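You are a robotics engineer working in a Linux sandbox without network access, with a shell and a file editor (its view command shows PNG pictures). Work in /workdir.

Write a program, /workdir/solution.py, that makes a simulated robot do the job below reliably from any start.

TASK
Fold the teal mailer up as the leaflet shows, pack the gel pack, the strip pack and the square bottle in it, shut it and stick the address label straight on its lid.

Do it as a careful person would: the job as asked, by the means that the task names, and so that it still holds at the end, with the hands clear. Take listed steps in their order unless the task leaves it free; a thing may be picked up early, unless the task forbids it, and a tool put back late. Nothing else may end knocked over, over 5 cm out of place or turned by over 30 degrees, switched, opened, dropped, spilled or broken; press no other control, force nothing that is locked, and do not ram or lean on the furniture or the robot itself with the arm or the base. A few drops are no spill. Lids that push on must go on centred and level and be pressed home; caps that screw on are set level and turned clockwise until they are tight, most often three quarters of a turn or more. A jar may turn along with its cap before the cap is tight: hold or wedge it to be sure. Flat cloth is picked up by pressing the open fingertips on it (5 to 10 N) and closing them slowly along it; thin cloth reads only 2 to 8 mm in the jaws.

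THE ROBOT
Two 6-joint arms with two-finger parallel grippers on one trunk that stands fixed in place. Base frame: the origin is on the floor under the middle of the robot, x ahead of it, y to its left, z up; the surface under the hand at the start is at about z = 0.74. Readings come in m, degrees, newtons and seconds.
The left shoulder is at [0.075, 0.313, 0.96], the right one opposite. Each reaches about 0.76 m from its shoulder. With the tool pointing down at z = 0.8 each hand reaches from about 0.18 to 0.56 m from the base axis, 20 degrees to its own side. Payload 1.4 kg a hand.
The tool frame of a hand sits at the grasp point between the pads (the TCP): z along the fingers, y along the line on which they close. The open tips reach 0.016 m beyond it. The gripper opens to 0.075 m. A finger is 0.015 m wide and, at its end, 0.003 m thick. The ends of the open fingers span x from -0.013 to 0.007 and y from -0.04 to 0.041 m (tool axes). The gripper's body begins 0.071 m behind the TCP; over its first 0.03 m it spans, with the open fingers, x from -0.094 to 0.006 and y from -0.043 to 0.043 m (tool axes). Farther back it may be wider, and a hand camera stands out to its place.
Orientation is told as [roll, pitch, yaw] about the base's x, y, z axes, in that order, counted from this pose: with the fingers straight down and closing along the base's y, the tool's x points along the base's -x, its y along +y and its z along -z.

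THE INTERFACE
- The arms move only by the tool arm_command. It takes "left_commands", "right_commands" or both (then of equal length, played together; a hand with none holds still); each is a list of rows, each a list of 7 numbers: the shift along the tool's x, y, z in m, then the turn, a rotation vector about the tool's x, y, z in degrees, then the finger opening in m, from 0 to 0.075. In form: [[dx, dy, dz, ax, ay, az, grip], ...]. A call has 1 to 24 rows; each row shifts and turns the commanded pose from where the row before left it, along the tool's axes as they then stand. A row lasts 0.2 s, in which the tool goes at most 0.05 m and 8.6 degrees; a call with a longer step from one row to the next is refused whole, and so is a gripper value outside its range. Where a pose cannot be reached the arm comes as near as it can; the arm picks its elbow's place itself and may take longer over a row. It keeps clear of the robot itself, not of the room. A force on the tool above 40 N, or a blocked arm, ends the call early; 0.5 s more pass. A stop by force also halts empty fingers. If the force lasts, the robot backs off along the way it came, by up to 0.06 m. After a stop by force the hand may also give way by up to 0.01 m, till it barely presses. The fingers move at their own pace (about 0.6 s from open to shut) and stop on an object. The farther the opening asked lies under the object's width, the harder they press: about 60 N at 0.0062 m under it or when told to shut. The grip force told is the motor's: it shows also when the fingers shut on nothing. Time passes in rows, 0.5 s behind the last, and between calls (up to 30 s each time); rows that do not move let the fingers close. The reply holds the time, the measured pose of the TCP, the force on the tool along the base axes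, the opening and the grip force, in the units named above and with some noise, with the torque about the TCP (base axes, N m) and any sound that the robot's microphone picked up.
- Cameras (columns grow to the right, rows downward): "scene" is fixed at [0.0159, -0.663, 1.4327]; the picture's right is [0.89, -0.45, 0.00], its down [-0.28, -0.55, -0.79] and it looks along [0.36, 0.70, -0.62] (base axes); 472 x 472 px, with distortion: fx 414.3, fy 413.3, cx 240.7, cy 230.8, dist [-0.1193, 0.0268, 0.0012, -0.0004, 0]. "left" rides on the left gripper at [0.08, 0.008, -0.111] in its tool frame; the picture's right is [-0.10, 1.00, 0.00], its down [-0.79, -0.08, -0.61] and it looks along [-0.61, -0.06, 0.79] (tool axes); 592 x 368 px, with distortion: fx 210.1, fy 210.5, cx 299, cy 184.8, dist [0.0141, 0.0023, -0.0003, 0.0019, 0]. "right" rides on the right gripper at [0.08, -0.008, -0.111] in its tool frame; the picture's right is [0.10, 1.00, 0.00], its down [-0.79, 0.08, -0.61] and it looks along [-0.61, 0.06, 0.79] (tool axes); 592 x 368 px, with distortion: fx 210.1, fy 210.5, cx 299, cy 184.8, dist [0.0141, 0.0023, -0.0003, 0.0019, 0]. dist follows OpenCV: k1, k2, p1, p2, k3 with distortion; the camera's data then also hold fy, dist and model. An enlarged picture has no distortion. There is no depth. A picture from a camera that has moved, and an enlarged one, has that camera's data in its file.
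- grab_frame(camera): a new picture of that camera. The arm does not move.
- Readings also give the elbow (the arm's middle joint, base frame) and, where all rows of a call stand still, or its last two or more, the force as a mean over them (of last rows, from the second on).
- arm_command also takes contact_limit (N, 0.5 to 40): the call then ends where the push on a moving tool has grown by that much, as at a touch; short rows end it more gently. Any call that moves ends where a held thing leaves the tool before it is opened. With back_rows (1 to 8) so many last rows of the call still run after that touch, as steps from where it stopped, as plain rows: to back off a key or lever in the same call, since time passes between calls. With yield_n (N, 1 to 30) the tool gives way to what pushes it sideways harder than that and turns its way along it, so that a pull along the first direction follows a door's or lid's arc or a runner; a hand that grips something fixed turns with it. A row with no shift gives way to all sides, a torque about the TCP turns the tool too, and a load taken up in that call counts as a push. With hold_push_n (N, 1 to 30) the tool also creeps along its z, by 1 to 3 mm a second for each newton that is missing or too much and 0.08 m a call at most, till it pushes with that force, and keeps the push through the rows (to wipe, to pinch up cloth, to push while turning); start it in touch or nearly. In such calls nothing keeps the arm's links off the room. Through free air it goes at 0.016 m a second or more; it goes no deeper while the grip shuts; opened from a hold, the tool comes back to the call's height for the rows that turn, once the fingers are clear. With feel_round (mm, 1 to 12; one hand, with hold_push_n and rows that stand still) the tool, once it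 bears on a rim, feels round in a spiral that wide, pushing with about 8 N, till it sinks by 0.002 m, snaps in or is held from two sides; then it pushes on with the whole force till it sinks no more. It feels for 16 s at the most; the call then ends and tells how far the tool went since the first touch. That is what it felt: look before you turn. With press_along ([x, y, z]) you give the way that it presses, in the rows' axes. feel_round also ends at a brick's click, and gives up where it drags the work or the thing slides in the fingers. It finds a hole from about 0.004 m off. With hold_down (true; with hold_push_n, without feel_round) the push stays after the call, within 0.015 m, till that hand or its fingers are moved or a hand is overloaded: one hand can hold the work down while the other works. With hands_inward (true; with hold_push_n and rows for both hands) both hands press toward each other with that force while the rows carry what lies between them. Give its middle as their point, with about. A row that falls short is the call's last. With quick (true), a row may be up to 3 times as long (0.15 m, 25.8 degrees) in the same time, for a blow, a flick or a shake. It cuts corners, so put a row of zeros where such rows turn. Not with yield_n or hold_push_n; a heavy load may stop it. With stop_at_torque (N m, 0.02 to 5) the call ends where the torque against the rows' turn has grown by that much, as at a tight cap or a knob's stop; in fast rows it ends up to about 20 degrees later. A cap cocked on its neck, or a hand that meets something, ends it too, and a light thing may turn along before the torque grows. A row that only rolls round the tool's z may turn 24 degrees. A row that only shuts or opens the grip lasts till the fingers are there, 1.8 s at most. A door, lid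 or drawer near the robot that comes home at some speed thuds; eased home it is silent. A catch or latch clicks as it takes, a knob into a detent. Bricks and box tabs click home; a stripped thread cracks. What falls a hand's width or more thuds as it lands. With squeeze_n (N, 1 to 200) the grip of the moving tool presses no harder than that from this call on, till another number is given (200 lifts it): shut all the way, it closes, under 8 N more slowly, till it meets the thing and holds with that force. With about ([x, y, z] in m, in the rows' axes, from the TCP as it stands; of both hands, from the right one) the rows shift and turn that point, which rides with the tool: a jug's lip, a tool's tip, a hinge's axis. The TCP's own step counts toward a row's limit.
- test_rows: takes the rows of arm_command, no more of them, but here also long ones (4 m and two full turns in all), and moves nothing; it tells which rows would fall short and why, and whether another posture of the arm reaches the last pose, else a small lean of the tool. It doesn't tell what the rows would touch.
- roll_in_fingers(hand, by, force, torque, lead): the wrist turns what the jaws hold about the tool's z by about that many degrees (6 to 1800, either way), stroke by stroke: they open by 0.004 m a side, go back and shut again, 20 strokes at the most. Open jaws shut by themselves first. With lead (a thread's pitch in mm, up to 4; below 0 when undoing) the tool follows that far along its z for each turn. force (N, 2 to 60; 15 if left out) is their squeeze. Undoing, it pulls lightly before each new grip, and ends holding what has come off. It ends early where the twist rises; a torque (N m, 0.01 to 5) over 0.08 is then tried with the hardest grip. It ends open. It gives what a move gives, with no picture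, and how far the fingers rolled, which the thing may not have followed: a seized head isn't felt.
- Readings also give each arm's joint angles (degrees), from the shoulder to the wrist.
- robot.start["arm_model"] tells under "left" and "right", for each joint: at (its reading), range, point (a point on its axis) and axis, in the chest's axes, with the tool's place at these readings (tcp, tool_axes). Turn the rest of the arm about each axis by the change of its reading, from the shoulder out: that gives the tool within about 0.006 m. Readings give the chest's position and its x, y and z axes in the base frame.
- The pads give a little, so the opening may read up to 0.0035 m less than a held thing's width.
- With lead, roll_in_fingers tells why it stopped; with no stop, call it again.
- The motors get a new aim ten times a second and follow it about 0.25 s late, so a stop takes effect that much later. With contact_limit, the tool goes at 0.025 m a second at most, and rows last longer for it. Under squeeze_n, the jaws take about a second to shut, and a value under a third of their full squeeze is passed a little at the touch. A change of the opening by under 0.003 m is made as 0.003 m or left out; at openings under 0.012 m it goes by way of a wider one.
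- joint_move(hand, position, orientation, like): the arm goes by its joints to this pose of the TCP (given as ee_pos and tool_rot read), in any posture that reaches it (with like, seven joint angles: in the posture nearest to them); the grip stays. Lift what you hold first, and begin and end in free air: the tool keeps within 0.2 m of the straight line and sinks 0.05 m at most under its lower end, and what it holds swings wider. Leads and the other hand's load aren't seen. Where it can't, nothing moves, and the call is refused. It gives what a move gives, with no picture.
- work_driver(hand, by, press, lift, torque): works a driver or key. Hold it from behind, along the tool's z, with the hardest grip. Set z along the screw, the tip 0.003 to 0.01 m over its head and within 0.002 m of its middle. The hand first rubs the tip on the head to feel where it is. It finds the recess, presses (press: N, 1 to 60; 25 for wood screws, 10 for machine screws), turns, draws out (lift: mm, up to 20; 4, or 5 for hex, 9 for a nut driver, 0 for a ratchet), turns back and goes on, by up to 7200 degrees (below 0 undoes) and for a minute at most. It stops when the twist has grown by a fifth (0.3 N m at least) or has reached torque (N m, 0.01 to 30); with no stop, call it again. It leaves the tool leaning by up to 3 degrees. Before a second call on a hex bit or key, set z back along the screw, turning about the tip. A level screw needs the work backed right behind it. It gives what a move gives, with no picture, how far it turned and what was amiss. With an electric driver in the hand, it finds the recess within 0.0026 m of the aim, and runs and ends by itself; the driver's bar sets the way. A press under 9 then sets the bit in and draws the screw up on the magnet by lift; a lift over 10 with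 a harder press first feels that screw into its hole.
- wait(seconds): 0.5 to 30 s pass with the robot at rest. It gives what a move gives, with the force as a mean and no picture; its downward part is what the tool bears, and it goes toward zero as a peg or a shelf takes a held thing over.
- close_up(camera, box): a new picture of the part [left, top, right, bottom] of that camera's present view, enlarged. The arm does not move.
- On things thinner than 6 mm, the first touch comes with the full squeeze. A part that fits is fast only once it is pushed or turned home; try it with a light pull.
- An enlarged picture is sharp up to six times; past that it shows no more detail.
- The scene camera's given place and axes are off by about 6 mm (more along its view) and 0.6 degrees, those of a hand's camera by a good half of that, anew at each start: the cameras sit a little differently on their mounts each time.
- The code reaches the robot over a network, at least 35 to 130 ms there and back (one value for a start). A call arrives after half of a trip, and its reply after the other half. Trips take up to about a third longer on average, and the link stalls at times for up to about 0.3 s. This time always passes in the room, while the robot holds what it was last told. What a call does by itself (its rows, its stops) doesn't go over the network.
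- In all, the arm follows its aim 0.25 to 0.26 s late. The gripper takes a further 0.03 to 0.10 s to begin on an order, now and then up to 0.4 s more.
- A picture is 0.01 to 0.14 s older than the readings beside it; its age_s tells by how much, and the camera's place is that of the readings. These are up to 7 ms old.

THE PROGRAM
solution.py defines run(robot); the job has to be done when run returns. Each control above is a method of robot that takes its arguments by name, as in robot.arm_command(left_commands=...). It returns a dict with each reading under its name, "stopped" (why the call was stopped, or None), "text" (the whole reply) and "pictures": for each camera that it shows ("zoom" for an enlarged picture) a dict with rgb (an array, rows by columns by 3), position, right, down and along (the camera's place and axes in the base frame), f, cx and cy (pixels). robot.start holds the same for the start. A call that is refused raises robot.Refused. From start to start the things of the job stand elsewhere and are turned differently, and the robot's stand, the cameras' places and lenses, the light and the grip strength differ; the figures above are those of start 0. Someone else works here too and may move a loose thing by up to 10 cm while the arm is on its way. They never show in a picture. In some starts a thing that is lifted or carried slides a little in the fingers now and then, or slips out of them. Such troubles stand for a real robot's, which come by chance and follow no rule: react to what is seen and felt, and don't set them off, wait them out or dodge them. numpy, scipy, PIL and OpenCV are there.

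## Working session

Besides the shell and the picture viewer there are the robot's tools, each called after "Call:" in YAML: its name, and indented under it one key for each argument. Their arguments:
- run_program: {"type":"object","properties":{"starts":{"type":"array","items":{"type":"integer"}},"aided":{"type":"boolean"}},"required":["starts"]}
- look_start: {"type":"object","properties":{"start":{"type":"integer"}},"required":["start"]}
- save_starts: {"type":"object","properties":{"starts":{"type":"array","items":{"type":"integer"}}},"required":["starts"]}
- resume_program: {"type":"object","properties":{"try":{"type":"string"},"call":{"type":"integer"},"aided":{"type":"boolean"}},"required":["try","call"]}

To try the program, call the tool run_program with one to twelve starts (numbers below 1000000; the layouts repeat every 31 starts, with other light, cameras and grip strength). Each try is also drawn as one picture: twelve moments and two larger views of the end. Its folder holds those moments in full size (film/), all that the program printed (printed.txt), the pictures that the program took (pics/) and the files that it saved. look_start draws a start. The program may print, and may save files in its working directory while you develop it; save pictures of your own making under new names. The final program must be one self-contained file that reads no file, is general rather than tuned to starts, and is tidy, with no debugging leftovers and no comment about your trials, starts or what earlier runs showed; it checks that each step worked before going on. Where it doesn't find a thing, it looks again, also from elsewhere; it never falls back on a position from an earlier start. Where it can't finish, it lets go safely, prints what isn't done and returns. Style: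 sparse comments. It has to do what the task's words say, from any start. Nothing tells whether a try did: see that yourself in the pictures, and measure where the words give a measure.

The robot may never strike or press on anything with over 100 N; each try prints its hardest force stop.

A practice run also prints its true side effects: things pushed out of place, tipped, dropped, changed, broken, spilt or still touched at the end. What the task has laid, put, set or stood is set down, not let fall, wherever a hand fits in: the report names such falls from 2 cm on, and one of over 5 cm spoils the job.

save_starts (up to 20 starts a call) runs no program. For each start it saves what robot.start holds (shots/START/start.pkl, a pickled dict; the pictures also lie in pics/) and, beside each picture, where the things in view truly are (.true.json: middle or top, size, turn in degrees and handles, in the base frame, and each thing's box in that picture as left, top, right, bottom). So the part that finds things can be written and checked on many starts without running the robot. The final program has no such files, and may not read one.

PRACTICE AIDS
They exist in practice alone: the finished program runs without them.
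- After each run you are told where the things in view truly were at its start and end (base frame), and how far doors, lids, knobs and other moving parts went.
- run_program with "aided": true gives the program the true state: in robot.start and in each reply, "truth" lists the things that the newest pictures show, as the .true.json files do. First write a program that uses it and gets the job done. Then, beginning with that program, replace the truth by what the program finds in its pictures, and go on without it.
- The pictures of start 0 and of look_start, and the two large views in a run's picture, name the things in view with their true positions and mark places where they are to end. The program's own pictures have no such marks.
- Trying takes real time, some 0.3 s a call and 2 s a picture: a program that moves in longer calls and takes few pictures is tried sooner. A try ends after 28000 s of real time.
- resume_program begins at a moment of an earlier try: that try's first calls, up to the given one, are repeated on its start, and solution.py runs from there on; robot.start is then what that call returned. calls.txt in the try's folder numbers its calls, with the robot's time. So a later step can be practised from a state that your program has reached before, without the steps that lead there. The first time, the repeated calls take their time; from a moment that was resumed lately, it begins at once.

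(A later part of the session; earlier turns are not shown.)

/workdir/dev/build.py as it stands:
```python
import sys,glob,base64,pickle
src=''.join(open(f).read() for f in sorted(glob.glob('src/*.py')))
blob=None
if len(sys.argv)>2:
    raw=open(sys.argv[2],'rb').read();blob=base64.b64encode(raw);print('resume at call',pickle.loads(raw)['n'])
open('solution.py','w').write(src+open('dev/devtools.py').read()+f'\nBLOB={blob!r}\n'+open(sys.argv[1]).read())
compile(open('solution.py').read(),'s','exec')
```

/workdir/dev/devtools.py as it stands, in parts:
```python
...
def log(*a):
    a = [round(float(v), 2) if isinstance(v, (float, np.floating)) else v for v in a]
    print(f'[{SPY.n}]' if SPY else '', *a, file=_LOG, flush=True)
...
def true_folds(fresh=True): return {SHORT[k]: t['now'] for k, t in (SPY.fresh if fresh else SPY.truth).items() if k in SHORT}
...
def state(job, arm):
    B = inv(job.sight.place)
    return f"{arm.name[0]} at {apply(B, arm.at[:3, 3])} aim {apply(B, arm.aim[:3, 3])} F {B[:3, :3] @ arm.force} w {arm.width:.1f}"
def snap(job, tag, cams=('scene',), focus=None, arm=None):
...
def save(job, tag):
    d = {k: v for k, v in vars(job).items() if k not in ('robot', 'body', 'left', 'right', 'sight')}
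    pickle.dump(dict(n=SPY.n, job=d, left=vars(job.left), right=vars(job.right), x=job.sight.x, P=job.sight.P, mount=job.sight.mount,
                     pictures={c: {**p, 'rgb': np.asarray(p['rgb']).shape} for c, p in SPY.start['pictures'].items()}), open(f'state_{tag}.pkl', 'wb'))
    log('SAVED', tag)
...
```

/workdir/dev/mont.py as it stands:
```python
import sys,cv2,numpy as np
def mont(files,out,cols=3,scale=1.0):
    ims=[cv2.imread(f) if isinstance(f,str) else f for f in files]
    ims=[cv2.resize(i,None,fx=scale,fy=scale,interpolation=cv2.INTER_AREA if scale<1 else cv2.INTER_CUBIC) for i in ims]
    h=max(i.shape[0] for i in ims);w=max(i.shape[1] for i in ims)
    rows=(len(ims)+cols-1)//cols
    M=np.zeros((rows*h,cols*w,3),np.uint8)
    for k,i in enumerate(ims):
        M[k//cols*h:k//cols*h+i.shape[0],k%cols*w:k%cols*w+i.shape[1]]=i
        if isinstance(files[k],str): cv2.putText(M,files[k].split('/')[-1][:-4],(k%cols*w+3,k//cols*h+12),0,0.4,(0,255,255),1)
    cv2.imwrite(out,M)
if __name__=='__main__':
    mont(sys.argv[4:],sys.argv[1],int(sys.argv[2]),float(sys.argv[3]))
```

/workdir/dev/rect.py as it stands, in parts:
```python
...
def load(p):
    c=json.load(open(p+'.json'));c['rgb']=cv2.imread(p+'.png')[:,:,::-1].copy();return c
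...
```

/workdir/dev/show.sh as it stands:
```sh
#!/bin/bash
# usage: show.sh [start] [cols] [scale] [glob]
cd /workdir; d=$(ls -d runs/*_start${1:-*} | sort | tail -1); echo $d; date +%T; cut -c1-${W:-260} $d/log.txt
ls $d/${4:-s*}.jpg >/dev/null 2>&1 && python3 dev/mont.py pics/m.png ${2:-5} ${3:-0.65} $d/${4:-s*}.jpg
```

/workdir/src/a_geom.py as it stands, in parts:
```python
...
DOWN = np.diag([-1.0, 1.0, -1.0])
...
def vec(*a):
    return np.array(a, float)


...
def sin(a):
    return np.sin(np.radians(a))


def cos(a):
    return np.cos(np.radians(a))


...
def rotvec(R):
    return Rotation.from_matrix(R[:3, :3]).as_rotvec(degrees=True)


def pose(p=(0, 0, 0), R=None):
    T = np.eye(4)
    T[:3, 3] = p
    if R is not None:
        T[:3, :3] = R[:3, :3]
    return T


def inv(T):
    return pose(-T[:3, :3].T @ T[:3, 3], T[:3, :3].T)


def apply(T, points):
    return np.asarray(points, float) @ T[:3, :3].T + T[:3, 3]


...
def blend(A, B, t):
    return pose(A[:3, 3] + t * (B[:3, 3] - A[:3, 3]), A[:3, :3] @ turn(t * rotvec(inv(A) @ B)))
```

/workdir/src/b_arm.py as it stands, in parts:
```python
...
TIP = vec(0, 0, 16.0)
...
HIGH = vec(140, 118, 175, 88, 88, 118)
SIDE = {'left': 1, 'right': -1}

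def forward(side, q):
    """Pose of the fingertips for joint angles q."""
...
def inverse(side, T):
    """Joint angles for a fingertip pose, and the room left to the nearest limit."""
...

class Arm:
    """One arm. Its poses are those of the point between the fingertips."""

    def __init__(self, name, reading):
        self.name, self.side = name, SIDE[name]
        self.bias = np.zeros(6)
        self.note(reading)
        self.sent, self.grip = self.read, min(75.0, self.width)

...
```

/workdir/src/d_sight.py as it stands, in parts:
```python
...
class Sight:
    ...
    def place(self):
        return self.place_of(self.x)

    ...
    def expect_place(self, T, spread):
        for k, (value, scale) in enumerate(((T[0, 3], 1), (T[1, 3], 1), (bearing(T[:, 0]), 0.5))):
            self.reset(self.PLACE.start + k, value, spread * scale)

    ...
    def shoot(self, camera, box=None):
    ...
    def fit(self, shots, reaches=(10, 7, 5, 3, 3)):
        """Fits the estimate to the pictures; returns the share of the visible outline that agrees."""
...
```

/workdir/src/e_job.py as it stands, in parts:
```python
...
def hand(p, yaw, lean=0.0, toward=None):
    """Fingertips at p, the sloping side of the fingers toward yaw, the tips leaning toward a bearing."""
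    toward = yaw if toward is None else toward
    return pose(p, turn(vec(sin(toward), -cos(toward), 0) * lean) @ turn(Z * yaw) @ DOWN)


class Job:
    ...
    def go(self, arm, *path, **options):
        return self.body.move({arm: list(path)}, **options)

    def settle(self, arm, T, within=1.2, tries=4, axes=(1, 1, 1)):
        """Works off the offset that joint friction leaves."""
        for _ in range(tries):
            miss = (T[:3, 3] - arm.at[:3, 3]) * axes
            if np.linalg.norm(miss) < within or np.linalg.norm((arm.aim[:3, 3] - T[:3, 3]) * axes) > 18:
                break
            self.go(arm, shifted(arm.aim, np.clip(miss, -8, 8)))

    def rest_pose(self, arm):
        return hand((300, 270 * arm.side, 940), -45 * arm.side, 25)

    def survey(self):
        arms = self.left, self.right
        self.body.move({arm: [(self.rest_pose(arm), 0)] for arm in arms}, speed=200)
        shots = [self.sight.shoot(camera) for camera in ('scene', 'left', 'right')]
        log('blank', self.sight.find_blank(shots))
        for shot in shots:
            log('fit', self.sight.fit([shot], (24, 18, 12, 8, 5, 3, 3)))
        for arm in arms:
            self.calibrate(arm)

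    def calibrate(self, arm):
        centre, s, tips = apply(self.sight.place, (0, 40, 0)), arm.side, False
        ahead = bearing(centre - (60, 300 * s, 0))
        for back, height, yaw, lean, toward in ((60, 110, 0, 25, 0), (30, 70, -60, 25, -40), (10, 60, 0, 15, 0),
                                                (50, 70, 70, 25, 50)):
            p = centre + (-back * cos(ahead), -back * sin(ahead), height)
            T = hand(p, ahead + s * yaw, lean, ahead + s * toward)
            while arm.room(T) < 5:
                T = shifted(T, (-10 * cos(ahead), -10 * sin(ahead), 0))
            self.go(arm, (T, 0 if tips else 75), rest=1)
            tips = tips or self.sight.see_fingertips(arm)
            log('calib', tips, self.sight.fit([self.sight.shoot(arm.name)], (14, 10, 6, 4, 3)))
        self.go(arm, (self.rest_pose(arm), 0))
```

```bash
cd /workdir; cat > dev/lib.py <<'E'
import glob,pickle,sys
exec(''.join(open(f).read() for f in sorted(glob.glob('/workdir/src/*.py'))))
np.set_printoptions(precision=2,suppress=True,linewidth=200)
E
cat > dev/sysid.py <<'E'
exec(open('dev/lib.py').read())
def jac(side,q):
    T=forward(side,q);J=[]
    for d in np.eye(6)*1e-3:
        U=forward(side,q+d);J.append(np.r_[(U[:3,3]-T[:3,3])/1000,np.radians(rotvec(U[:3,:3]@T[:3,:3].T))]/np.radians(1e-3))
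    return np.array(J).T
for s in (0,4,14):
  rec=pickle.load(open(f'runs/014_start{s}/rec.pkl','rb'))
  for side in (1,-1):
    D=[];TAU=[];tags=[];Q=[]
    for r in rec:
        if r['side']!=side: continue
        q=inverse(side,r['read'])[0];qc=inverse(side,r['sent'])[0]
        J=jac(side,q);M=r['M']+np.cross(-r['read'][:3,2]*.016,r['F'])
        D.append(qc-q);TAU.append(-J.T@np.r_[r['F'],M]);tags.append(r['tag']);Q.append(q)
    D,TAU,tags,Q=map(np.array,(D,TAU,tags,Q))
    print(s,side,'kp',np.array([np.polyfit(np.radians(D[:,j]),TAU[:,j],1) for j in range(6)]).T.ravel(),'res',np.array([np.std(TAU[:,j]-np.polyval(np.polyfit(D[:,j],TAU[:,j],1),D[:,j])) for j in range(6)]))
    if s==4 and side==-1:
        for i in range(len(D)):
            if i and abs(Q[i]-Q[i-1]).max()>.01 or tags[i]=='rest': print(tags[i],'dq',(Q[i]-Q[i-1]).round(1),'off',D[i],'tau',TAU[i])
E
python3 dev/sysid.py; tail -25 runs/014_start4/log.txt
```

```text
0 1 kp [18.49 60.34 76.52 12.01  3.64  1.71  0.02  0.48  0.2   0.03  0.   -0.  ] res [0.27 0.81 0.4  0.45 0.11 0.06]
0 -1 kp [30.91 65.07 57.92 13.5   6.79  3.42 -0.02 -0.02 -0.07 -0.04  0.03  0.  ] res [0.24 0.76 0.41 0.43 0.12 0.06]
4 1 kp [31.65 67.26 60.74 12.85  5.72  4.52 -0.04  0.16  0.07  0.06 -0.02  0.01] res [0.21 0.75 0.44 0.43 0.13 0.06]
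4 -1 kp [40.49 62.54 67.8  13.35  8.97  5.1  -0.04  0.1   0.05 -0.02  0.02 -0.  ] res [0.19 0.76 0.38 0.45 0.11 0.06]
rest dq [ 0.   0.  -0.1  0.  -0.  -0. ] off [ 0.26  0.69 -0.64  0.4  -0.3  -0.43] tau [-0.18 -0.2  -0.75 -0.51 -0.06 -0.01]
free dq [-0.2  4.2 -6.1  4.8  0.  -1.1] off [ 0.1   0.56 -0.52  0.29 -0.09 -0.32] tau [ 0.02 -0.16 -0.73 -0.55  0.06 -0.01]
free dq [-0.  -1.6  3.3 -0.1 -3.7 -0.9] off [ 0.03 -0.79  0.38 -0.14 -0.54 -0.5 ] tau [ 0.1   0.29  0.68  0.43 -0.   -0.06]
free dq [ 28.1 -20.3  24.5 -10.4 -18.8   5.6] off [ 0.01 -0.43  0.43 -0.41 -0.18  0.4 ] tau [-0.11  0.22  1.02  0.71 -0.03 -0.09]
free dq [-2.7 -2.5  4.5 -4.7  1.1  3.9] off [-0.24 -0.46  0.45 -0.57  0.38  0.41] tau [ 0.02 -0.08  0.02  0.05  0.02 -0.03]
free dq [ 2.2 -0.7 -1.5  4.7 -1.2 -1.6] off [ 0.18 -0.23 -0.63  0.45 -0.41 -0.23] tau [ 0.14 -0.01  0.18  0.19  0.07 -0.04]
rest dq [ 0.  0. -0. -0. -0. -0.] off [ 0.18 -0.26 -0.6   0.45 -0.41 -0.23] tau [-0.04 -0.26 -0.34 -0.05 -0.03 -0.03]
free dq [-16.   34.3 -40.5  20.   13.9  28.5] off [-0.14  0.94 -0.93  0.49  0.43  0.4 ] tau [-0.08 -0.82 -1.61 -1.01 -0.07  0.15]
free dq [ 0.1  0.1 -0.3  2.  -0.4  4.4] off [ 0.1   0.55  0.01 -0.05 -0.35  0.32] tau [ 0.01 -0.31 -0.22  0.01 -0.08  0.02]
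free dq [ 0.4 -0.7  5.1 -4.6  0.3  2.1] off [ 0.29 -1.16  0.76 -0.66  0.22  0.54] tau [ 0.25  0.2   0.64  0.45  0.19 -0.1 ]
free dq [  2.1 -33.8  35.5  -9.8   1.9 -15.2] off [ 0.22 -0.66  0.54 -0.22  0.38 -0.46] tau [ 0.04 -0.08  0.59  0.65  0.03 -0.09]
free dq [ 1.4  0.1 -1.6  1.4  0.8 -2.7] off [-0.05 -0.28 -0.58  0.47  0.65  0.  ] tau [ 0.18 -0.36 -0.28  0.13  0.12 -0.02]
rest dq [-0.  -0.1  0.1 -0.   0.1  0. ] off [-0.01 -0.2  -0.64  0.52  0.59 -0.03] tau [-0.07 -0.3  -0.59 -0.23 -0.01 -0.05]
free dq [-0.2 -0.8 -1.3  1.  -1.5  0. ] off [-0.27 -0.67 -0.3   0.14 -0.19  0.37] tau [-0.01 -0.46 -0.46  0.04 -0.01 -0.04]
free dq [ -4.5   0.9  -2.3  -5.9  -7.6 -25.4] off [-0.06  0.28 -0.39 -0.44 -0.58 -0.22] tau [-0.14 -0.11 -0.43 -0.34 -0.11  0.01]
free dq [-0.3 -0.1 -0.1  1.5 -0.6 -0.8] off [-0.17 -0.46 -0.41  0.33 -0.46 -0.41] tau [-0.   -0.02  0.46  0.41  0.01 -0.06]
free dq [ 1.5 -2.6 -0.6  2.1 -2.1  0. ] off [ 0.34 -0.6  -0.39  0.3  -0.49  0.12] tau [ 0.15 -0.2  -0.26 -0.01  0.06 -0.02]
free dq [13.1  4.2  1.9 -4.9  3.7 26.2] off [ 0.22  0.43  0.32 -0.36  0.5   0.38] tau [0.17 0.25 0.4  0.1  0.14 0.  ]
rest dq [-0.  -0.1  0.  -0.   0.1  0. ] off [ 0.27  0.48  0.28 -0.34  0.35  0.35] tau [0.27 0.17 0.22 0.02 0.14 0.01]
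free dq [ 2.9 -0.   0.4 -2.4 -0.2 -5.8] off [ 0.14  0.14  0.49 -0.44 -0.19 -0.16] tau [ 0.25  0.21  0.55  0.32  0.17 -0.12]
free dq [-2.8 -3.4  4.4 -2.1  0.4  3. ] off [-0.18 -0.39  0.21 -0.2   0.18  0.25] tau [-0.32  0.23  0.59  0.25 -0.16  0.05]
free dq [-17.4  19.6 -23.8  20.4  -0.4 -10.5] off [-0.19  0.32 -0.28 -0.   -0.15 -0.48] tau [ 0.06 -0.37 -0.94 -0.56  0.03  0.  ]
free dq [-0.  -0.8 -1.8  3.5 -0.7  1.7] off [-0.03 -0.27 -0.79  0.45 -0.45  0.46] tau [-0.3  -0.19 -0.33 -0.15 -0.21  0.09]
free dq [ 2.1  2.8 -5.7  4.4  1.6 -0.9] off [ 0.16  0.63 -0.76  0.35  0.36 -0.26] tau [ 0.03 -0.35 -1.08 -0.71  0.01  0.03]
rest dq [-0.  -0.1 -0.  -0.   0.  -0.1] off [ 0.18  0.69 -0.74  0.35  0.32 -0.18] tau [ 0.02 -0.14 -0.33 -0.17  0.04 -0.01]
free dq [ 2.9 -0.1  3.5 -2.4  0.3 -4. ] off [ 0.26 -0.29  0.27 -0.23  0.39 -0.26] tau [ 0.32  0.2   0.17  0.02  0.22 -0.09]
free dq [ 1.5 -0.  -1.1  2.2  1.   2.7] off [ 0.16 -0.17 -0.57  0.4   0.39  0.57] tau [ 0.02 -0.22 -0.38 -0.14 -0.04  0.07]
free dq [ 1.  -0.5 -0.2  1.6  0.4  1. ] off [ 0.2  -0.5  -0.14  0.46  0.21  0.38] tau [ 0.18 -0.22  0.07  0.26  0.11 -0.04]
free dq [  0.1  -1.3  14.6 -21.    1.8 -15.5] off [ 0.13 -0.46  0.38 -0.25  0.16 -0.23] tau [ 0.23  0.2   0.87  0.62  0.16 -0.07]
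free dq [ 1.8  0.1 -1.3  0.6 -2.5 -2.4] off [ 0.16  0.23 -0.19  0.04 -0.39 -0.31] tau [ 0.16 -0.46 -0.71 -0.29  0.08 -0.03]
rest dq [ 0.  0. -0.  0. -0. -0.] off [ 0.15  0.23 -0.16  0.01 -0.39 -0.29] tau [ 0.1  -0.18 -0.54 -0.36  0.04 -0.02]
free dq [-3.5  3.  -3.5  3.4  2.5  3.3] off [-0.25  0.52 -0.6   0.45  0.57  0.56] tau [-0.26 -0.57 -1.11 -0.55 -0.12  0.07]
free dq [ -0.3 -10.8   3.3   9.2  -0.   35.7] off [ 0.27 -0.5   0.34  0.37 -0.46 -0.04] tau [-0.11  0.22  0.68  0.48 -0.03 -0.03]
free dq [-2.8  1.5 -0.6  0.4  1.8  2.5] off [-0.3   0.42 -0.55  0.26  0.4   0.5 ] tau [ 0.07 -0.35 -0.87 -0.48  0.02  0.11]
free dq [ 2.9 -0.  -0.1 -1.9 -0.2 -4.6] off [ 0.18  0.33  0.01 -0.23 -0.33 -0.1 ] tau [-0.05 -0.15 -0.39 -0.26 -0.01 -0.01]
press dq [-22.9 -24.6  15.   -6.5  12.1   2.4] off [ 0.1  -0.41  0.23 -0.01  0.09  0.04] tau [-0.19  0.2   0.63  0.38 -0.2   0.03]
press dq [ 0. -0.  0. -0. -0. -0.] off [ 0.1  -0.39  0.2   0.    0.09  0.04] tau [ 0.    0.17  0.57  0.32  0.01 -0.02]
press dq [-0.  0. -0.  0.  0.  0.] off [ 0.12 -0.4   0.2  -0.01  0.08  0.01] tau [-0.14  0.09  0.26  0.12 -0.12  0.05]
press dq [ 0. -0.  0. -0. -0. -0.] off [ 0.12 -0.37  0.16  0.01  0.08  0.01] tau [ 0.34  0.09  0.23  0.15  0.21 -0.02]
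press dq [ 0.  -0.   0.1 -0.1 -0.  -0. ] off [ 0.12 -0.33  0.06  0.07  0.08  0.01] tau [ 0.06  0.07  0.26  0.2   0.04 -0.02]
press dq [ 44.1  73.7 -53.1  -3.1 -16.6 -16.4] off [ 0.11  2.16  0.8  -2.15 -0.38  0.09] tau [-0.4   2.65  0.67 -0.8  -0.1   0.14]
press dq [ 0.1  0.1 -0.1  0.1 -0.  -0.1] off [ 0.04  3.83  1.16 -4.26 -0.33  0.16] tau [-0.25  4.08  0.82 -1.48  0.06  0.09]
press dq [-0.2  1.9 -3.4  3.2  0.   0. ] off [-0.75  3.84  0.66 -5.43 -0.34  1.15] tau [-0.79  4.11  0.57 -1.8  -0.12  0.19]
press dq [ 1.5 -4.4  8.3 -7.9 -2.5 -1. ] off [ 0.58  3.46  2.24 -2.58  2.12 -0.68] tau [ 0.51  5.45  3.04  0.01  0.5  -0.09]
press dq [-0.1  5.2 -9.4  8.9  0.   0. ] off [ 0.18  3.64  0.74 -5.88  2.08 -0.18] tau [ 0.63  3.87  0.4  -1.84  0.47  0.04]
press dq [-1.3 -4.5  8.1 -7.5  2.3  1.3] off [-1.08  3.52  2.14 -3.23 -0.25  1.1 ] tau [-0.96  5.77  3.   -0.21 -0.08  0.06]
press dq [ 0.2  2.2 -3.9  3.6 -0.1 -0.2] off [ 0.03  4.85  1.49 -5.84 -0.12 -0.03] tau [ 0.13  5.74  1.66 -1.6   0.29  0.06]
press dq [ 0.1 -0.1 -0.   0.1 -0.1 -0. ] off [-0.07  2.46  1.37 -3.29 -0.03 -0.02] tau [ 0.05  3.83  2.09 -0.06  0.2  -0.05]
14 1 kp [ 0.13  8.55 -3.16 -0.21  0.33  0.18  0.03 -0.03  0.14  0.1  -0.01  0.  ] res [0.32 0.79 0.77 0.51 0.13 0.06]
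14 -1 kp [39.41 62.93 62.64 11.19  8.86  4.34 -0.06  0.19  0.06 -0.03  0.02  0.  ] res [0.26 0.75 0.33 0.42 0.13 0.07]
[63] clock: 87.5
left_ee_pos: [0.297, 0.2738, 0.9557]
left_tool_rot: [0.4, -25.2, -45.0]
left_force: [0.5, -0.4, -0.4]
left_ft_torque: [-0.03, 0.0, 0.01]
left_grip_width: 0.0
left_gripper_force: 44.2
left_joint angles: [1.3, -18.0, 0.0, 125.4, 53.5, 73.3, -40.7]
left_elbow: [-0.0021, 0.301, 1.2112]
right_ee_pos: [0.2983, -0.2742, 0.9551]
right_tool_rot: [-0.8, -24.9, 45.1]
right_force: [0.9, 0.4, 0.3]
right_ft_torque: [-0.02, -0.04, -0.07]
right_grip_width: 0.0
right_gripper_force: 39.0
right_joint angles: [1.6, -17.7, 0.0, 125.4, 53.2, 73.7, -40.6]
right_elbow: [-0.0001, -0.3021, 1.2121]
right joints allow a turn about the tool's z of: [170.0, -80.0]
chest position: [0.0001, -0.0, 0.9601]
chest axes: [[1.0, 0.0, 0.0], [0.0, 1.0, 0.0], [0.0, 0.0, 1.0]]
[63] real 78.73 cpu 1.24
```

```bash
cd /workdir; cat > dev/sysid2.py <<'E'
exec(open('dev/sysid.py').read().split('for s in')[0])
rows=[]
for s in (0,4,14):
  for r in pickle.load(open(f'runs/014_start{s}/rec.pkl','rb')):
        side=r['side'];q=inverse(side,r['read'])[0];qc=inverse(side,r['sent'])[0]
        J=jac(side,q);Jt=J.copy();Jt[:3]+=np.cross(J[3:].T,-r['read'][:3,2]*.016).T
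        if s==14 and side==1 and r['tag']=='press': continue
        rows.append((s,side,r['tag'],np.radians(qc-q),Jt,r['mean'],r['M']))
for name,f in (('full',lambda J:np.linalg.inv(J.T)[:3]),('pos',lambda J:np.linalg.pinv(J[:3].T))):
  for sel in ('free','press'):
    rr=[r for r in rows if (r[2]=='press' and abs(r[3]).max()>.025)==(sel=='press')]
    A=np.vstack([-f(r[4])*r[3] for r in rr]);b=np.concatenate([r[5] for r in rr])
    k=np.linalg.lstsq(A,b,rcond=None)[0];print(name,sel,len(rr),k,'res',np.std(A@k-b),'of',np.std(b))
# true contact = point force at the tip: which kp make the joint torques consistent with one force?
rr=[r for r in rows if r[2]=='press' and abs(r[3]).max()>.025]
for r in rr[:16]: print(r[:2],np.degrees(r[3]),r[5],r[6],-r[4][:3].T@r[5])
E
python3 dev/sysid2.py; cat runs/014_start14/log.txt | head -5
```

```text
full free 256 [12.8  22.03 24.18 -2.24  1.86  0.27] res 0.7223052160203652 of 1.1341742891592248
full press 40 [55.57 60.84 33.08 21.87 65.14 10.95] res 1.6907866372872422 of 6.569447084800974
pos free 256 [ 17.87  15.8   97.01   3.97   1.29 -10.34] res 0.786612401791981 of 1.1341742891592248
pos press 40 [64.43 72.94 82.96 17.5   7.95 -0.46] res 1.205284316104626 of 6.569447084800974
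(0, 1) [-0.03  2.44  0.11 -1.71  0.33 -0.07] [-2.44  2.    6.72] [-0.03 -0.02  0.02] [ 0.16  2.11  0.18 -1.   -0.02 -0.07]
(0, 1) [-0.06  3.88  0.82 -4.14  0.22 -0.14] [-3.85  2.87 12.43] [0.02 0.03 0.  ] [ 0.33  4.11  0.7  -1.61 -0.04 -0.12]
(0, 1) [ 0.82  3.78  0.58 -5.42  0.22 -1.02] [-5.23  1.62 12.29] [ 0.03 -0.03  0.01] [ 1.12  4.06  0.66 -1.68  0.27 -0.2 ]
(0, 1) [-0.63  3.32  2.24 -2.96 -2.33  0.94] [ 1.6  -0.87 13.41] [ 0.08  0.   -0.03] [-0.24  5.78  3.2   0.01 -0.41  0.09]
(0, 1) [ 1.16  3.66  1.64 -2.75 -0.14 -0.78] [-2.98 -1.59 14.89] [ 0.05 -0.07  0.05] [ 1.38  5.88  2.59 -0.64  0.29 -0.13]
(0, 1) [-0.41  4.03 -0.08 -5.44 -1.12  0.6 ] [-2.97  4.71 12.45] [-0.05 -0.02 -0.03] [-0.47  3.96  0.41 -1.9  -0.38 -0.05]
(0, 1) [ 0.46  4.41  1.93 -6.41 -1.21 -0.45] [-1.34 -1.2  16.51] [0.1  0.02 0.02] [ 0.77  6.71  3.09 -0.68 -0.02 -0.06]
(0, 1) [ 0.4   2.37  1.21 -3.24 -1.15 -0.4 ] [-0.48 -1.56 10.04] [ 0.09 -0.01  0.03] [ 0.61  4.25  2.19 -0.19  0.04 -0.03]
(0, -1) [ 0.06  2.13  0.83 -2.13 -0.35  0.04] [-1.67 -0.52  6.63] [ 0.02 -0.01 -0.04] [-0.34  2.35  0.7  -0.61 -0.04  0.06]
(0, -1) [-0.09  3.82  1.17 -4.25 -0.31  0.09] [-3.28 -2.16 12.99] [-0.02  0.02  0.01] [-0.34  4.44  1.07 -1.41  0.05  0.1 ]
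(0, -1) [-0.98  3.72  1.05 -5.68 -0.38  1.08] [-5.19 -2.04 13.03] [-0.02 -0.01 -0.02] [-0.94  4.23  0.64 -1.78 -0.2   0.19]
(0, -1) [ 0.59  3.34  2.36 -2.96  2.03 -0.99] [ 1.64  0.57 13.64] [-0.03  0.    0.06] [ 0.32  5.75  3.16 -0.04  0.44 -0.09]
(0, -1) [ 0.03  3.54  0.97 -6.17  2.06 -0.33] [-3.79 -4.19 12.76] [-0.04  0.01  0.01] [ 0.1   3.99  0.35 -1.96  0.27  0.08]
(0, -1) [-1.18  3.23  2.74 -3.71 -0.3   1.19] [-1.31  2.63 13.63] [ 0.02 -0.03 -0.02] [-1.17  5.67  2.98 -0.17 -0.24  0.09]
(0, -1) [-0.27  5.03  1.33 -5.69  0.05  0.17] [-4.1  -3.12 16.84] [0.03 0.01 0.04] [-0.3   5.73  1.35 -1.86  0.13  0.12]
(0, -1) [-0.22  2.53  1.18 -3.05  0.05  0.13] [-1.75 -1.12  8.55] [ 0.    0.02 -0.01] [-0.19  3.03  0.89 -0.81  0.06  0.05]
[42]    ! arm_command None ["left hand out of reach, approached as far as the arm can: row 13 (row 13: the arm can't take that pose from this posture; short by 0.014 m and 1.0 degrees)"]
[49]    ! arm_command None ["left hand out of reach, approached as far as the arm can: row 3 (row 3: the arm can't take that pose from this posture; short by 0.003 m and 0.0 degrees)"]
[63] clock: 91.0
left_ee_pos: [0.2607, 0.3136, 0.952]
left_tool_rot: [-0.5, -27.3, -42.1]
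```

```bash
cd /workdir; cat > dev/sysid3.py <<'E'
exec(open('dev/sysid.py').read().split('for s in')[0])
rows=[];free=[]
for s in (0,4,14):
  last={}
  for r in pickle.load(open(f'runs/014_start{s}/rec.pkl','rb')):
        side=r['side'];q=inverse(side,r['read'])[0];qc=inverse(side,r['sent'])[0]
        if r['tag']=='free' and side in last: free.append((s,side,q-last[side],qc-q,q))
        last[side]=q
        if s==14 and side==1 or r['tag']!='press' or abs(qc-q).max()<1.5: continue
        rows.append((np.radians(qc-q),jac(side,q)[:3],r['mean']))
f=np.radians([.25,.55,.55,.42,.42,.42])
def res(p,out=False):
    kp=np.r_[80,80,80,np.exp(p)];R=[];FF=[]
    for d,J,Fr in rows:
        A=J.T/kp[:,None]/f[:,None];F=np.linalg.lstsq(A,d/f,rcond=None)[0];R.append(A@F-d/f);FF.append(np.r_[-F,Fr])
    return np.array(FF) if out else np.concatenate(R)
r=least_squares(res,np.log([10,10,10]));print(np.exp(r.x),np.std(r.fun.reshape(-1,6),0));print(res(r.x,True)[:8])
for s in (0,4,14):
  for side in (1,-1):
    M=np.array([x[2] for x in free if x[:2]==(s,side)]);D=np.array([x[3] for x in free if x[:2]==(s,side)])
    o=[]
    for j in range(6):
        k=abs(M[:,j])>1.5;c=np.polyfit(np.sign(M[k,j]),D[k,j],1);o.append((*c,np.std(D[k,j]-np.polyval(c,np.sign(M[k,j])))))
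    print(s,side,*np.array(o).T)
E
python3 dev/sysid3.py
```

```text
[10.16 20.06  7.75] [0.86 0.67 0.99 0.09 1.07 0.53]
[[-0.53 -0.16  6.79 -2.44  2.    6.72]
 [-1.12  0.37 12.4  -3.85  2.87 12.43]
 [-2.65 -0.33 12.71 -5.23  1.62 12.29]
 [ 1.52  1.99 13.05  1.6  -0.87 13.41]
 [-2.07 -1.32 13.29 -2.98 -1.59 14.89]
 [-0.07  2.   12.16 -2.97  4.71 12.45]
 [-1.61  0.88 16.9  -1.34 -1.2  16.51]
 [-0.7   0.44  9.5  -0.48 -1.56 10.04]]
0 1 [0.25 0.52 0.43 0.32 0.35 0.25] [ 0.04  0.08 -0.15 -0.02 -0.03 -0.01] [0.11 0.19 0.24 0.17 0.18 0.15]
0 -1 [0.28 0.52 0.44 0.38 0.42 0.38] [ 0.03  0.1   0.01 -0.09 -0.12 -0.05] [0.2  0.18 0.28 0.27 0.14 0.21]
4 1 [0.27 0.52 0.45 0.27 0.35 0.33] [ 0.04  0.12 -0.16 -0.08  0.11 -0.03] [0.1  0.19 0.2  0.2  0.16 0.15]
4 -1 [0.18 0.55 0.51 0.35 0.4  0.32] [-0.01 -0.   -0.1  -0.02  0.    0.08] [0.07 0.16 0.17 0.16 0.14 0.15]
14 1 [0.29 0.54 0.4  0.24 0.36 0.36] [-0.01  0.   -0.11  0.    0.03  0.01] [0.11 0.18 0.22 0.11 0.16 0.15]
14 -1 [0.19 0.64 0.47 0.27 0.34 0.33] [-0.03 -0.07 -0.04 -0.03 -0.07 -0.09] [0.11 0.17 0.18 0.17 0.16 0.18]
```

```bash
cd /workdir; python3 - <<'E'
s=open('src/b_arm.py').read()
head=s[:s.index('class Arm:')]
head=head.replace("SIDE = {","STIFFNESS = vec(80, 80, 80, 10, 11, 10) * np.radians(1000)\nFRICTION = vec(0.24, 0.54, 0.45, 0.31, 0.37, 0.33)\nSIDE = {")
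head+='''def levers(side, q):
    """The torque on each joint for a unit push of the fingertips along x, y and z."""
    return np.array([forward(side, q + d)[:3, 3] - forward(side, q)[:3, 3] for d in np.eye(6) / 100]) * np.degrees(100)


class Aim:
    """A waypoint: the pose of the fingertips, their opening and the force with which they push."""

    def __init__(self, T, grip=None, push=(0, 0, 0)):
        self.T, self.grip, self.push = T, grip, np.array(push, float)


class Arm:
    """One arm. Its poses are those of the point between the fingertips."""

    def __init__(self, name, reading):
        self.name, self.side = name, SIDE[name]
        self.bias, self.slack = np.zeros(6), np.zeros(6)
        self.note(reading)
        self.grip = min(75.0, self.width)
        self.restart(self.read)

    def note(self, reading):
        R = Rotation.from_euler('xyz', reading[self.name + '_tool_rot'], degrees=True).as_matrix() @ DOWN
        self.read = pose(np.array(reading[self.name + '_ee_pos']) * 1000, R) @ pose(TIP)
        self.width = reading[self.name + '_grip_width'] * 1000

    def restart(self, T):
        self.sent, self.wanted, self.push = T, T, np.zeros(3)

    def to_true(self, T, bias=None):
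        q = inverse(self.side, T)[0]
        return forward(self.side, q + (self.bias if bias is None else bias)) @ inv(forward(self.side, q)) @ T

    def to_read(self, T):
        return self.to_true(T, -self.bias)

    def room(self, T):
        return inverse(self.side, self.to_read(T))[1]

    @property
    def at(self):
        return self.to_true(self.read)

    @property
    def goal(self):
        return self.to_true(self.wanted)

    @property
    def force(self):
        """The push of the fingertips, from how far the soft joints have given."""
        q = inverse(self.side, self.read)[0]
        given = inverse(self.side, self.sent)[0] - q
        A = levers(self.side, q) / (STIFFNESS * FRICTION)[:, None]
        return np.linalg.lstsq(A, given / FRICTION, rcond=None)[0]

    def commands(self, stations):
        """Poses to command so that the joints, with their give and friction, pass through these stations."""
        last, out = inverse(self.side, self.read)[0], []
        for T, grip, push in stations:
            q = inverse(self.side, T)[0]
            self.slack, last = np.clip(self.slack + (q - last) / 0.25, -1, 1), q
            give = levers(self.side, q) @ push / STIFFNESS if push.any() else 0
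            out.append((forward(self.side, q + FRICTION * self.slack + give), grip))
        return out


def row(A, B, grip):
    step = pose(TIP) @ inv(A) @ B @ pose(-TIP)
    return [*map(float, step[:3, 3] / 1000), *map(float, rotvec(step)), float(np.clip(grip, 0, 75)) / 1000]


def rows_needed(A, B, speed, spin):
    step = row(A, B, 0)
    return max(np.linalg.norm(step[:3]) * 5000 / speed, np.linalg.norm(step[3:6]) * 5 / spin)


class Body:
    """Sends fingertip paths of one or both arms to the robot."""

    def __init__(self, robot):
        self.robot = robot
        self.left, self.right = Arm('left', robot.start), Arm('right', robot.start)

    def note(self, reply):
        self.left.note(reply)
        self.right.note(reply)
        return reply

    def move(self, paths, speed=150, spin=32, rest=0, **options):
        """paths: arm -> list of poses or aims; the lists are played in step."""
        stations = {arm: [(arm.wanted, arm.grip, arm.push)] for arm in paths}
        for k in range(max(map(len, paths.values()))):
            legs, n = {}, 1
            for arm, path in paths.items():
                A, g, f = stations[arm][-1]
                aim = path[min(k, len(path) - 1)]
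                aim = aim if isinstance(aim, Aim) else Aim(aim)
                B = arm.to_read(aim.T)
                n = max(n, rows_needed(A, B, speed, spin), np.linalg.norm(aim.push - f) / 3)
                legs[arm] = A, B, g, g if aim.grip is None else aim.grip, f, aim.push
            n = int(np.ceil(n - 1e-6))
            for arm, (A, B, g, h, f, e) in legs.items():
                stations[arm] += [(blend(A, B, t), g + (h - g) * t, f + (e - f) * t) for t in np.arange(1, n + 1) / n]
        tracks = {arm: [(arm.sent, arm.grip)] + arm.commands(s[1:] + s[-1:] * rest) for arm, s in stations.items()}
        rows = {arm: [] for arm in paths}
        for i in range(1, len(next(iter(tracks.values())))):
            n = int(max(rows_needed(t[i - 1][0], t[i][0], 240, 42) for t in tracks.values())) + 1
            for arm, t in tracks.items():
                steps = [blend(t[i - 1][0], t[i][0], j / n) for j in range(n + 1)]
                rows[arm] += [row(A, B, t[i][1]) for A, B in zip(steps, steps[1:])]
        for arm in paths:
            arm.sent, (arm.wanted, arm.grip, arm.push) = tracks[arm][-1][0], stations[arm][-1]
        for i in range(0, len(rows[arm]), 24):
            part = {arm.name + '_commands': r[i:i + 24] for arm, r in rows.items()}
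            reply = self.note(self.robot.arm_command(**part, **options))
            if reply['stopped']:
                for arm in paths:
                    arm.restart(arm.read)
                break
        return reply

    def jump(self, arm, T):
        """A move by the joints, which also renews the commanded pose."""
        goal = arm.to_read(T)
        angles = Rotation.from_matrix(goal[:3, :3] @ DOWN).as_euler('xyz', degrees=True)
        try:
            reply = self.robot.joint_move(hand=arm.name, position=(apply(goal, -TIP) / 1000).tolist(),
                                          orientation=angles.tolist())
        except self.robot.Refused:
            return False
        self.note(reply)
        arm.restart(arm.read if reply['stopped'] else goal)
        return not reply['stopped']


'''
open('src/b_arm.py','w').write(head)
s=open('src/e_job.py').read()
a=s.index('    def settle');b=s.index('    def rest_pose')
s=s[:a]+s[b:]
s=s.replace("[(self.rest_pose(arm), 0)]","[Aim(self.rest_pose(arm), 0)]").replace("(T, 0 if tips else 75)","Aim(T, 0 if tips else 75)").replace("self.go(arm, (self.rest_pose(arm), 0))","self.go(arm, Aim(self.rest_pose(arm), 0))")
open('src/e_job.py','w').write(s)
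s=open('dev/devtools.py').read()
s=s.replace("aim {apply(B, arm.aim[:3, 3])}","goal {apply(B, arm.goal[:3, 3])}")
open('dev/devtools.py','w').write(s)
E
cat > exp/e8.py <<'E'
def experiment(job):
    S=job.sight;L,R=job.left,job.right
    job.survey()
    B=S.place
    job.go(L,B@hand((-50,0,40),-10+45,10,10),B@hand((-50,0,3),-10+45,10,10))
    job.go(L,Aim(L.goal,0,(0,0,-20)));log(state(job,L))
    save(job,'cal')
    def H(x,y,z,lean=0): return S.place@hand((x,y,z),90,lean,180)
    def F(x,z): return S.place[:3,:3]@vec(x,0,z)
    def tip(): return apply(inv(S.place),R.at[:3,3])
    def ang(name): f=true_folds();return ','.join(f'{f.get(n,-9):.0f}' for n in name)
    def scoop(name,y,hinge,edge,push,angles):
        job.go(R,H(edge+11,y,50),H(edge+11,y,20));log(state(job,R))
        S.expect_place(S.place,3);S.fit([S.shoot('right')])
        job.go(R,Aim(H(edge+9,y,0),0,F(0,-1.5)),Aim(H(edge+3,y,0),0,F(-2,-1)),Aim(H(edge+3,y,0),0,F(-push,0)),speed=40)
        r=edge-hinge;out=[]
        for a in angles:
            job.go(R,Aim(H(hinge+3+r*cos(a),y,r*sin(a)),0,F(-push*cos(a)-sin(a),-push*sin(a)+cos(a))),speed=30)
            out.append(f"{a}->{tip()[[0,2]]}F{(S.place[:3,:3].T@R.force)[[0,2]]} {ang(name)}")
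        log(name[0],push,'\n    '+'\n    '.join(out))
    def arc(name,y,hinge,r,a0,a1,hold=0):
        job.go(R,*[Aim(H(hinge+r*cos(a)+3,y,2+r*sin(a)),0,F(-sin(a),cos(a))*a/60) for a in np.linspace(a0,a1,8)],speed=70)
        a=ang(name);st=state(job,R)
        if hold: job.robot.wait(seconds=hold)
        job.go(R,*[H(hinge+r*cos(a)+3,y,2+r*sin(a)) for a in np.linspace(a1,a0,6)],speed=100)
        log('arc',a1,hold,a,'->',ang(name),st)
    n=[('back ear',1),'back']
    scoop(n,77,95,143,8,(0,10,20,30,40,50))
    job.go(R,H(160,77,40),H(160,77,2));log(ang(n))
    job.go(R,H(140,77,2),H(125,77,14),speed=40);log(ang(n))
    arc(n,77,95,28,25,90)
    arc(n,77,95,28,30,90,15)
    arc(n,77,95,28,30,120)
    arc(n,77,95,28,30,150)
    arc(n,77,95,28,30,185)
    snap(job,'a',('right',))
    job.robot.wait(seconds=15);log(ang(n))
    arc(n,77,95,28,30,200,5)
    job.go(R,H(140,77,80))
    job.go(R,H(200,0,80));snap(job,'b',('right',))
    n=[('inner',1),('top',1),('outer',1)]
    scoop(n,0,160,218,8,(0,10,20,30,40,50,60))
    snap(job,'c',('right',))
    job.go(R,H(240,0,55));snap(job,'e',('right',))
    save(job,'a')
E
python3 dev/build.py exp/e8.py
```

```text
(no output)
```

Call:
run_program:
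  starts: [4]
  aided: true

```text
start 4: the program ran to its end; ended at 127 s after 69 calls; force stops 0; side effects: wj mailer is still touched; picture: runs/015_start4/film.png
truly, at the start (base frame, m): teal mailer middle [0.367, -0.011, 0.741], turned -109.0 degrees; gel pack middle [0.449, 0.292, 0.748], turned -144.0 degrees; teal mailer inside top [0.371, -0.012, 0.743], turned -109.0 degrees; strip pack middle [0.58, 0.221, 0.748], turned 51.0 degrees; square bottle middle [0.371, 0.397, 0.755], turned -44.0 degrees; address label middle [0.366, -0.377, 0.815], turned -80.0 degrees; label feeder middle [0.402, -0.37, 0.777], turned -80.0 degrees; teal mailer right inner wall middle [0.304, -0.192, 0.741], turned to 0.0 degrees (shut 90.0, open 0.0); teal mailer right wall top middle [0.314, -0.162, 0.741], turned to 0.0 degrees (shut 90.0, open 0.0); manifold lid middle [0.293, 0.774, 0.765], turned -90.0 degrees; teal mailer right outer wall middle [0.325, -0.131, 0.741], turned to -0.0 degrees (shut 90.0, open 0.0); teal mailer right back ear middle [0.405, -0.15, 0.741], turned to 0.0 degrees (shut 90.0, open 0.0); teal mailer right lid wing middle [0.487, -0.168, 0.741], turned to 0.0 degrees (shut 90.0, open 0.0); teal mailer right front ear middle [0.251, -0.096, 0.741], turned to -0.0 degrees (shut 90.0, open 0.0); stopcock holder middle [0.4, 0.79, 0.748], turned -90.0 degrees
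truly, at the end (base frame, m): teal mailer middle [0.37, -0.008, 0.741], turned -107.0 degrees; gel pack middle [0.449, 0.292, 0.748], turned -144.0 degrees; teal mailer inside top [0.374, -0.01, 0.743], turned -107.0 degrees; strip pack middle [0.58, 0.221, 0.748], turned 51.0 degrees; square bottle middle [0.371, 0.397, 0.755], turned -44.0 degrees; address label middle [0.366, -0.377, 0.815], turned -80.0 degrees; teal mailer left outer wall middle [0.408, 0.113, 0.742], turned to 0.0 degrees (shut 90.0, open 0.0); teal mailer right inner wall middle [0.314, -0.191, 0.742], turned to 0.7 degrees (shut 90.0, open 0.0); teal mailer front wall middle [0.291, 0.016, 0.742], turned to 0.0 degrees (shut 90.0, open 0.0); teal mailer back wall middle [0.45, -0.033, 0.741], turned to -0.0 degrees (shut 90.0, open 0.0); teal mailer left front ear middle [0.328, 0.129, 0.742], turned to 0.0 degrees (shut 90.0, open 0.0); teal mailer left back ear middle [0.484, 0.081, 0.742], turned to 0.0 degrees (shut 90.0, open 0.0); teal mailer right wall top middle [0.323, -0.161, 0.742], turned to 0.6 degrees (shut 90.0, open 0.0); teal mailer left wall top middle [0.418, 0.144, 0.742], turned to -0.0 degrees (shut 90.0, open 0.0); teal mailer right outer wall middle [0.333, -0.13, 0.742], turned to 0.0 degrees (shut 90.0, open 0.0); teal mailer left inner wall middle [0.427, 0.175, 0.742], turned to -0.0 degrees (shut 90.0, open 0.0)
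truly, parts that move: teal mailer right inner wall turns from 90 (shut) to 0 (open) degrees: 0 at the start, 0 to 4.1 on the way, 0.7 at the end; teal mailer right wall top turns from 90 (shut) to 0 (open) degrees: 0 at the start, 0 to 4.1 on the way, 0.6 at the end; teal mailer right outer wall turns from 90 (shut) to 0 (open) degrees: -0 at the start, -0 to 0.2 on the way, 0 at the end; teal mailer right back ear turns from 90 (shut) to 0 (open) degrees: 0 at the start, 0 to 172 on the way, 102.4 at the end; teal mailer right lid wing turns from 90 (shut) to 0 (open) degrees: 0 at the start, 0 to 0 on the way, 0 at the end; teal mailer right front ear turns from 90 (shut) to 0 (open) degrees: -0 at the start, -0 to -0 on the way, 0 at the end; teal mailer left front ear turns from 90 (shut) to 0 (open) degrees: -0 at the start, -0 to -0 on the way, 0 at the end; teal mailer left inner wall turns from 90 (shut) to 0 (open) degrees: 0 at the start, 0 to 0 on the way, -0 at the end
```

```bash
cd /workdir; dev/show.sh 4 2 0.6
```

```text
runs/015_start4
18:28:57
[4] blank 0.86
[4] fit 0.52
[4] fit 0.69
[4] fit 0.7
[7] calib True 0.77
[9] calib True 0.84
[11] calib True 0.82
[13] calib True 0.76
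[17] calib True 0.75
[19] calib True 0.78
[21] calib True 0.76
[23] calib True 0.79
[26] l at [-50.9  -2.4   0.5] goal [-50.   0.   3.] F [  0.1  -0.1 -19.7] w 0.0
[26] SAVED cal
[27] r at [154.1  77.3  20.1] goal [154.  77.  20.] F [ 0.1 -0.5 -2.5] w 0.0
[35] ('back ear', 1) 8 
    0->[139.    0.4]F[-6.8 -0.9] 1,0
    10->[138.1   4.6]F[-6.3  3.2] 6,0
    20->[135.8  12.5]F[-6.   2.8] 14,0
    30->[133.8  18.3]F[-6.1  2.1] 22,0
    40->[130.1  26. ]F[-6.   0.5] 32,0
    50->[126.  32.]F[-5.5 -0.6] 40,0
[36] 15,0
[37] 28,0
[39] arc 90 0 84,-0 -> 48,-0 r at [97.6 76.5 37.1] goal [98. 77. 30.] F [-2.4 -0.5 -3.4] w 0.0
[42] arc 90 15 90,-0 -> 53,-0 r at [93.3 75.7 32.7] goal [98. 77. 30.] F [-1.2 -0.1 -1.4] w 0.0
[44] arc 120 0 114,-0 -> 58,-0 r at [78.5 78.  27.5] goal [84.  77.  26.2] F [-1.1 -0.4 -1.9] w 0.0
[46] arc 150 0 147,-0 -> 74,-0 r at [67.6 78.3 16. ] goal [73.8 77.  16. ] F [-0.7 -0.3 -2.6] w 0.0
[48] arc 185 0 172,-0 -> 90,-0 r at [66.4 78.9  4.4] goal [70.1 77.  -0.4] F [ 0.1 -0.3 -6. ] w 0.0
[49] a [0.37, -0.009, 0.741] -107.0 t0 beR=90 | 
[50] 90,-0
[53] arc 200 5 172,-0 -> 102,-0 r at [69.2 80.9  4. ] goal [71.7 77.  -7.6] F [  0.4  -0.5 -10.1] w 0.0
[56] b [0.37, -0.009, 0.741] -107.0 t0  | 
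[57] r at [230.1  -0.3  19.4] goal [229.   0.  20.] F [-0.2 -0.4 -2.3] w 0.0
[66] ('inner', 1) 8 
    0->[215.7   0.3]F[-6.8 -0.6] 0,0,-0
    10->[214.7   9.4]F[-6.7  2.9] 4,4,0
    20->[181.3  24.4]F[-0.8  1.9] 1,1,0
    30->[176.7  31.4]F[0.  1.7] 1,1,0
    40->[172.9  37.6]F[0.2 1.4] 1,1,0
    50->[169.9  42.1]F[0.6 2.5] 1,1,0
    60->[167.   47.7]F[0.2 0.3] 1,1,0
[67] c [0.37, -0.008, 0.741] -107.0 t0 tR=1 iR=1 beR=102 | 
[69] e [0.37, -0.008, 0.741] -107.0 t0 iR=1 tR=1 | 
[69] SAVED a
[69] real 162.95 cpu 4.97
```

```bash
cd /workdir; cat > exp/e9.py <<'E'
def experiment(job):
    S=job.sight;L,R=job.left,job.right
    def F(x,z): return S.place[:3,:3]@vec(x,0,z)
    def tip(): return apply(inv(S.place),R.at[:3,3])
    def ang(name): f=true_folds();return ','.join(f'{f.get(n,-9):.0f}' for n in name)
    def scoop(name,y,hinge,edge,push,angles,yaw=90,lean=0,off=3):
        def H(x,y,z): return S.place@hand((x,y,z),yaw,lean,180)
        job.go(R,H(edge+11,y,40),H(edge+11,y,20))
        S.expect_place(S.place,3);S.fit([S.shoot('right')])
        job.go(R,Aim(H(edge+off+5,y,0),0,F(0,-1.5)),Aim(H(edge+off,y,0),0,F(-2,-1)),Aim(H(edge+off,y,0),0,F(-push,-.5)),speed=40)
        r=edge-hinge;out=[f'{tip()[[0,2]]}']
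        for a in angles:
            job.go(R,Aim(H(hinge+off+r*cos(a),y,r*sin(a)),0,F(-push*cos(a),-push*sin(a))),speed=30)
            out.append(f"{tip()[[0,2]]}{ang(name)}")
            if true_folds()[name[0]]<2 and a>15: break
        job.go(R,H(edge+15,y,40))
        log(push,yaw,lean,' '.join(out),'rest',ang(name))
    n=[('inner',1),('top',1),('outer',1)]
    for push,yaw,lean,off in((2,90,0,3),(3,90,0,3),(4.5,90,0,3),(3,90,-10,3),(3,90,12,3),(3,15,0,5),(3,15,-12,5),(3,50,0,5),(3,135,0,7)):
        scoop(n,0,160,218,push,(7,14,21),yaw,lean,off)
    scoop(n,0,160,218,3,(7,14,21,30,40,50,60))
    save(job,'a')
E
python3 dev/build.py exp/e9.py runs/015_start4/state_cal.pkl
```

```text
resume at call 26
```

Call:
resume_program:
  try: "runs/015_start4"
  call: 26
  aided: true

```text
start 4: the program ran to its end; ended at 118 s after 75 calls; force stops 0; side effects: wj mailer is still touched; picture: runs/016_start4/film.png
truly, at the start (base frame, m): teal mailer middle [0.367, -0.011, 0.741], turned -109.0 degrees; gel pack middle [0.449, 0.292, 0.748], turned -144.0 degrees; teal mailer inside top [0.371, -0.012, 0.743], turned -109.0 degrees; strip pack middle [0.58, 0.221, 0.748], turned 51.0 degrees; square bottle middle [0.371, 0.397, 0.755], turned -44.0 degrees; address label middle [0.366, -0.377, 0.815], turned -80.0 degrees; label feeder middle [0.402, -0.37, 0.777], turned -80.0 degrees; teal mailer right inner wall middle [0.304, -0.192, 0.741], turned to 0.0 degrees (shut 90.0, open 0.0); teal mailer right wall top middle [0.314, -0.162, 0.741], turned to 0.0 degrees (shut 90.0, open 0.0); manifold lid middle [0.293, 0.774, 0.765], turned -90.0 degrees; teal mailer right outer wall middle [0.325, -0.131, 0.741], turned to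 -0.0 degrees (shut 90.0, open 0.0); teal mailer right back ear middle [0.405, -0.15, 0.741], turned to 0.0 degrees (shut 90.0, open 0.0); teal mailer right lid wing middle [0.487, -0.168, 0.741], turned to 0.0 degrees (shut 90.0, open 0.0); teal mailer right front ear middle [0.251, -0.096, 0.741], turned to -0.0 degrees (shut 90.0, open 0.0); stopcock holder middle [0.4, 0.79, 0.748], turned -90.0 degrees
truly, at the end (base frame, m): teal mailer middle [0.368, -0.01, 0.741], turned -109.0 degrees; gel pack middle [0.449, 0.292, 0.748], turned -144.0 degrees; teal mailer inside top [0.371, -0.011, 0.743], turned -109.0 degrees; square bottle middle [0.371, 0.397, 0.755], turned -44.0 degrees; address label middle [0.366, -0.377, 0.815], turned -80.0 degrees; teal mailer right inner wall middle [0.305, -0.191, 0.742], turned to -0.4 degrees (shut 90.0, open 0.0); teal mailer left outer wall middle [0.409, 0.11, 0.742], turned to 0.0 degrees (shut 90.0, open 0.0); teal mailer right wall top middle [0.315, -0.161, 0.742], turned to -0.4 degrees (shut 90.0, open 0.0); teal mailer front wall middle [0.29, 0.017, 0.742], turned to 0.0 degrees (shut 90.0, open 0.0); teal mailer back wall middle [0.446, -0.037, 0.742], turned to 0.0 degrees (shut 90.0, open 0.0); teal mailer left front ear middle [0.329, 0.129, 0.742], turned to 0.0 degrees (shut 90.0, open 0.0); teal mailer left back ear middle [0.484, 0.075, 0.742], turned to 0.0 degrees (shut 90.0, open 0.0); teal mailer left wall top middle [0.42, 0.141, 0.742], turned to -0.0 degrees (shut 90.0, open 0.0); teal mailer right outer wall middle [0.326, -0.131, 0.742], turned to 0.5 degrees (shut 90.0, open 0.0); teal mailer left inner wall middle [0.43, 0.171, 0.742], turned to -0.0 degrees (shut 90.0, open 0.0); teal mailer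 right back ear middle [0.406, -0.149, 0.742], turned to 0.0 degrees (shut 90.0, open 0.0)
truly, parts that move: teal mailer right inner wall turns from 90 (shut) to 0 (open) degrees: 0 at the start, -0.4 to 13.1 on the way, -0.4 at the end; teal mailer right wall top turns from 90 (shut) to 0 (open) degrees: 0 at the start, -0.4 to 13.9 on the way, -0.4 at the end; teal mailer right outer wall turns from 90 (shut) to 0 (open) degrees: -0 at the start, -0 to 11 on the way, 0.5 at the end; teal mailer right back ear turns from 90 (shut) to 0 (open) degrees: 0 at the start, 0 to 0 on the way, 0 at the end; teal mailer right lid wing turns from 90 (shut) to 0 (open) degrees: 0 at the start, 0 to 0 on the way, 0 at the end; teal mailer right front ear turns from 90 (shut) to 0 (open) degrees: -0 at the start, -0 to -0 on the way, -0 at the end; teal mailer left front ear turns from 90 (shut) to 0 (open) degrees: -0 at the start, -0 to -0 on the way, 0 at the end; teal mailer left inner wall turns from 90 (shut) to 0 (open) degrees: 0 at the start, 0 to 0 on the way, -0 at the end
```

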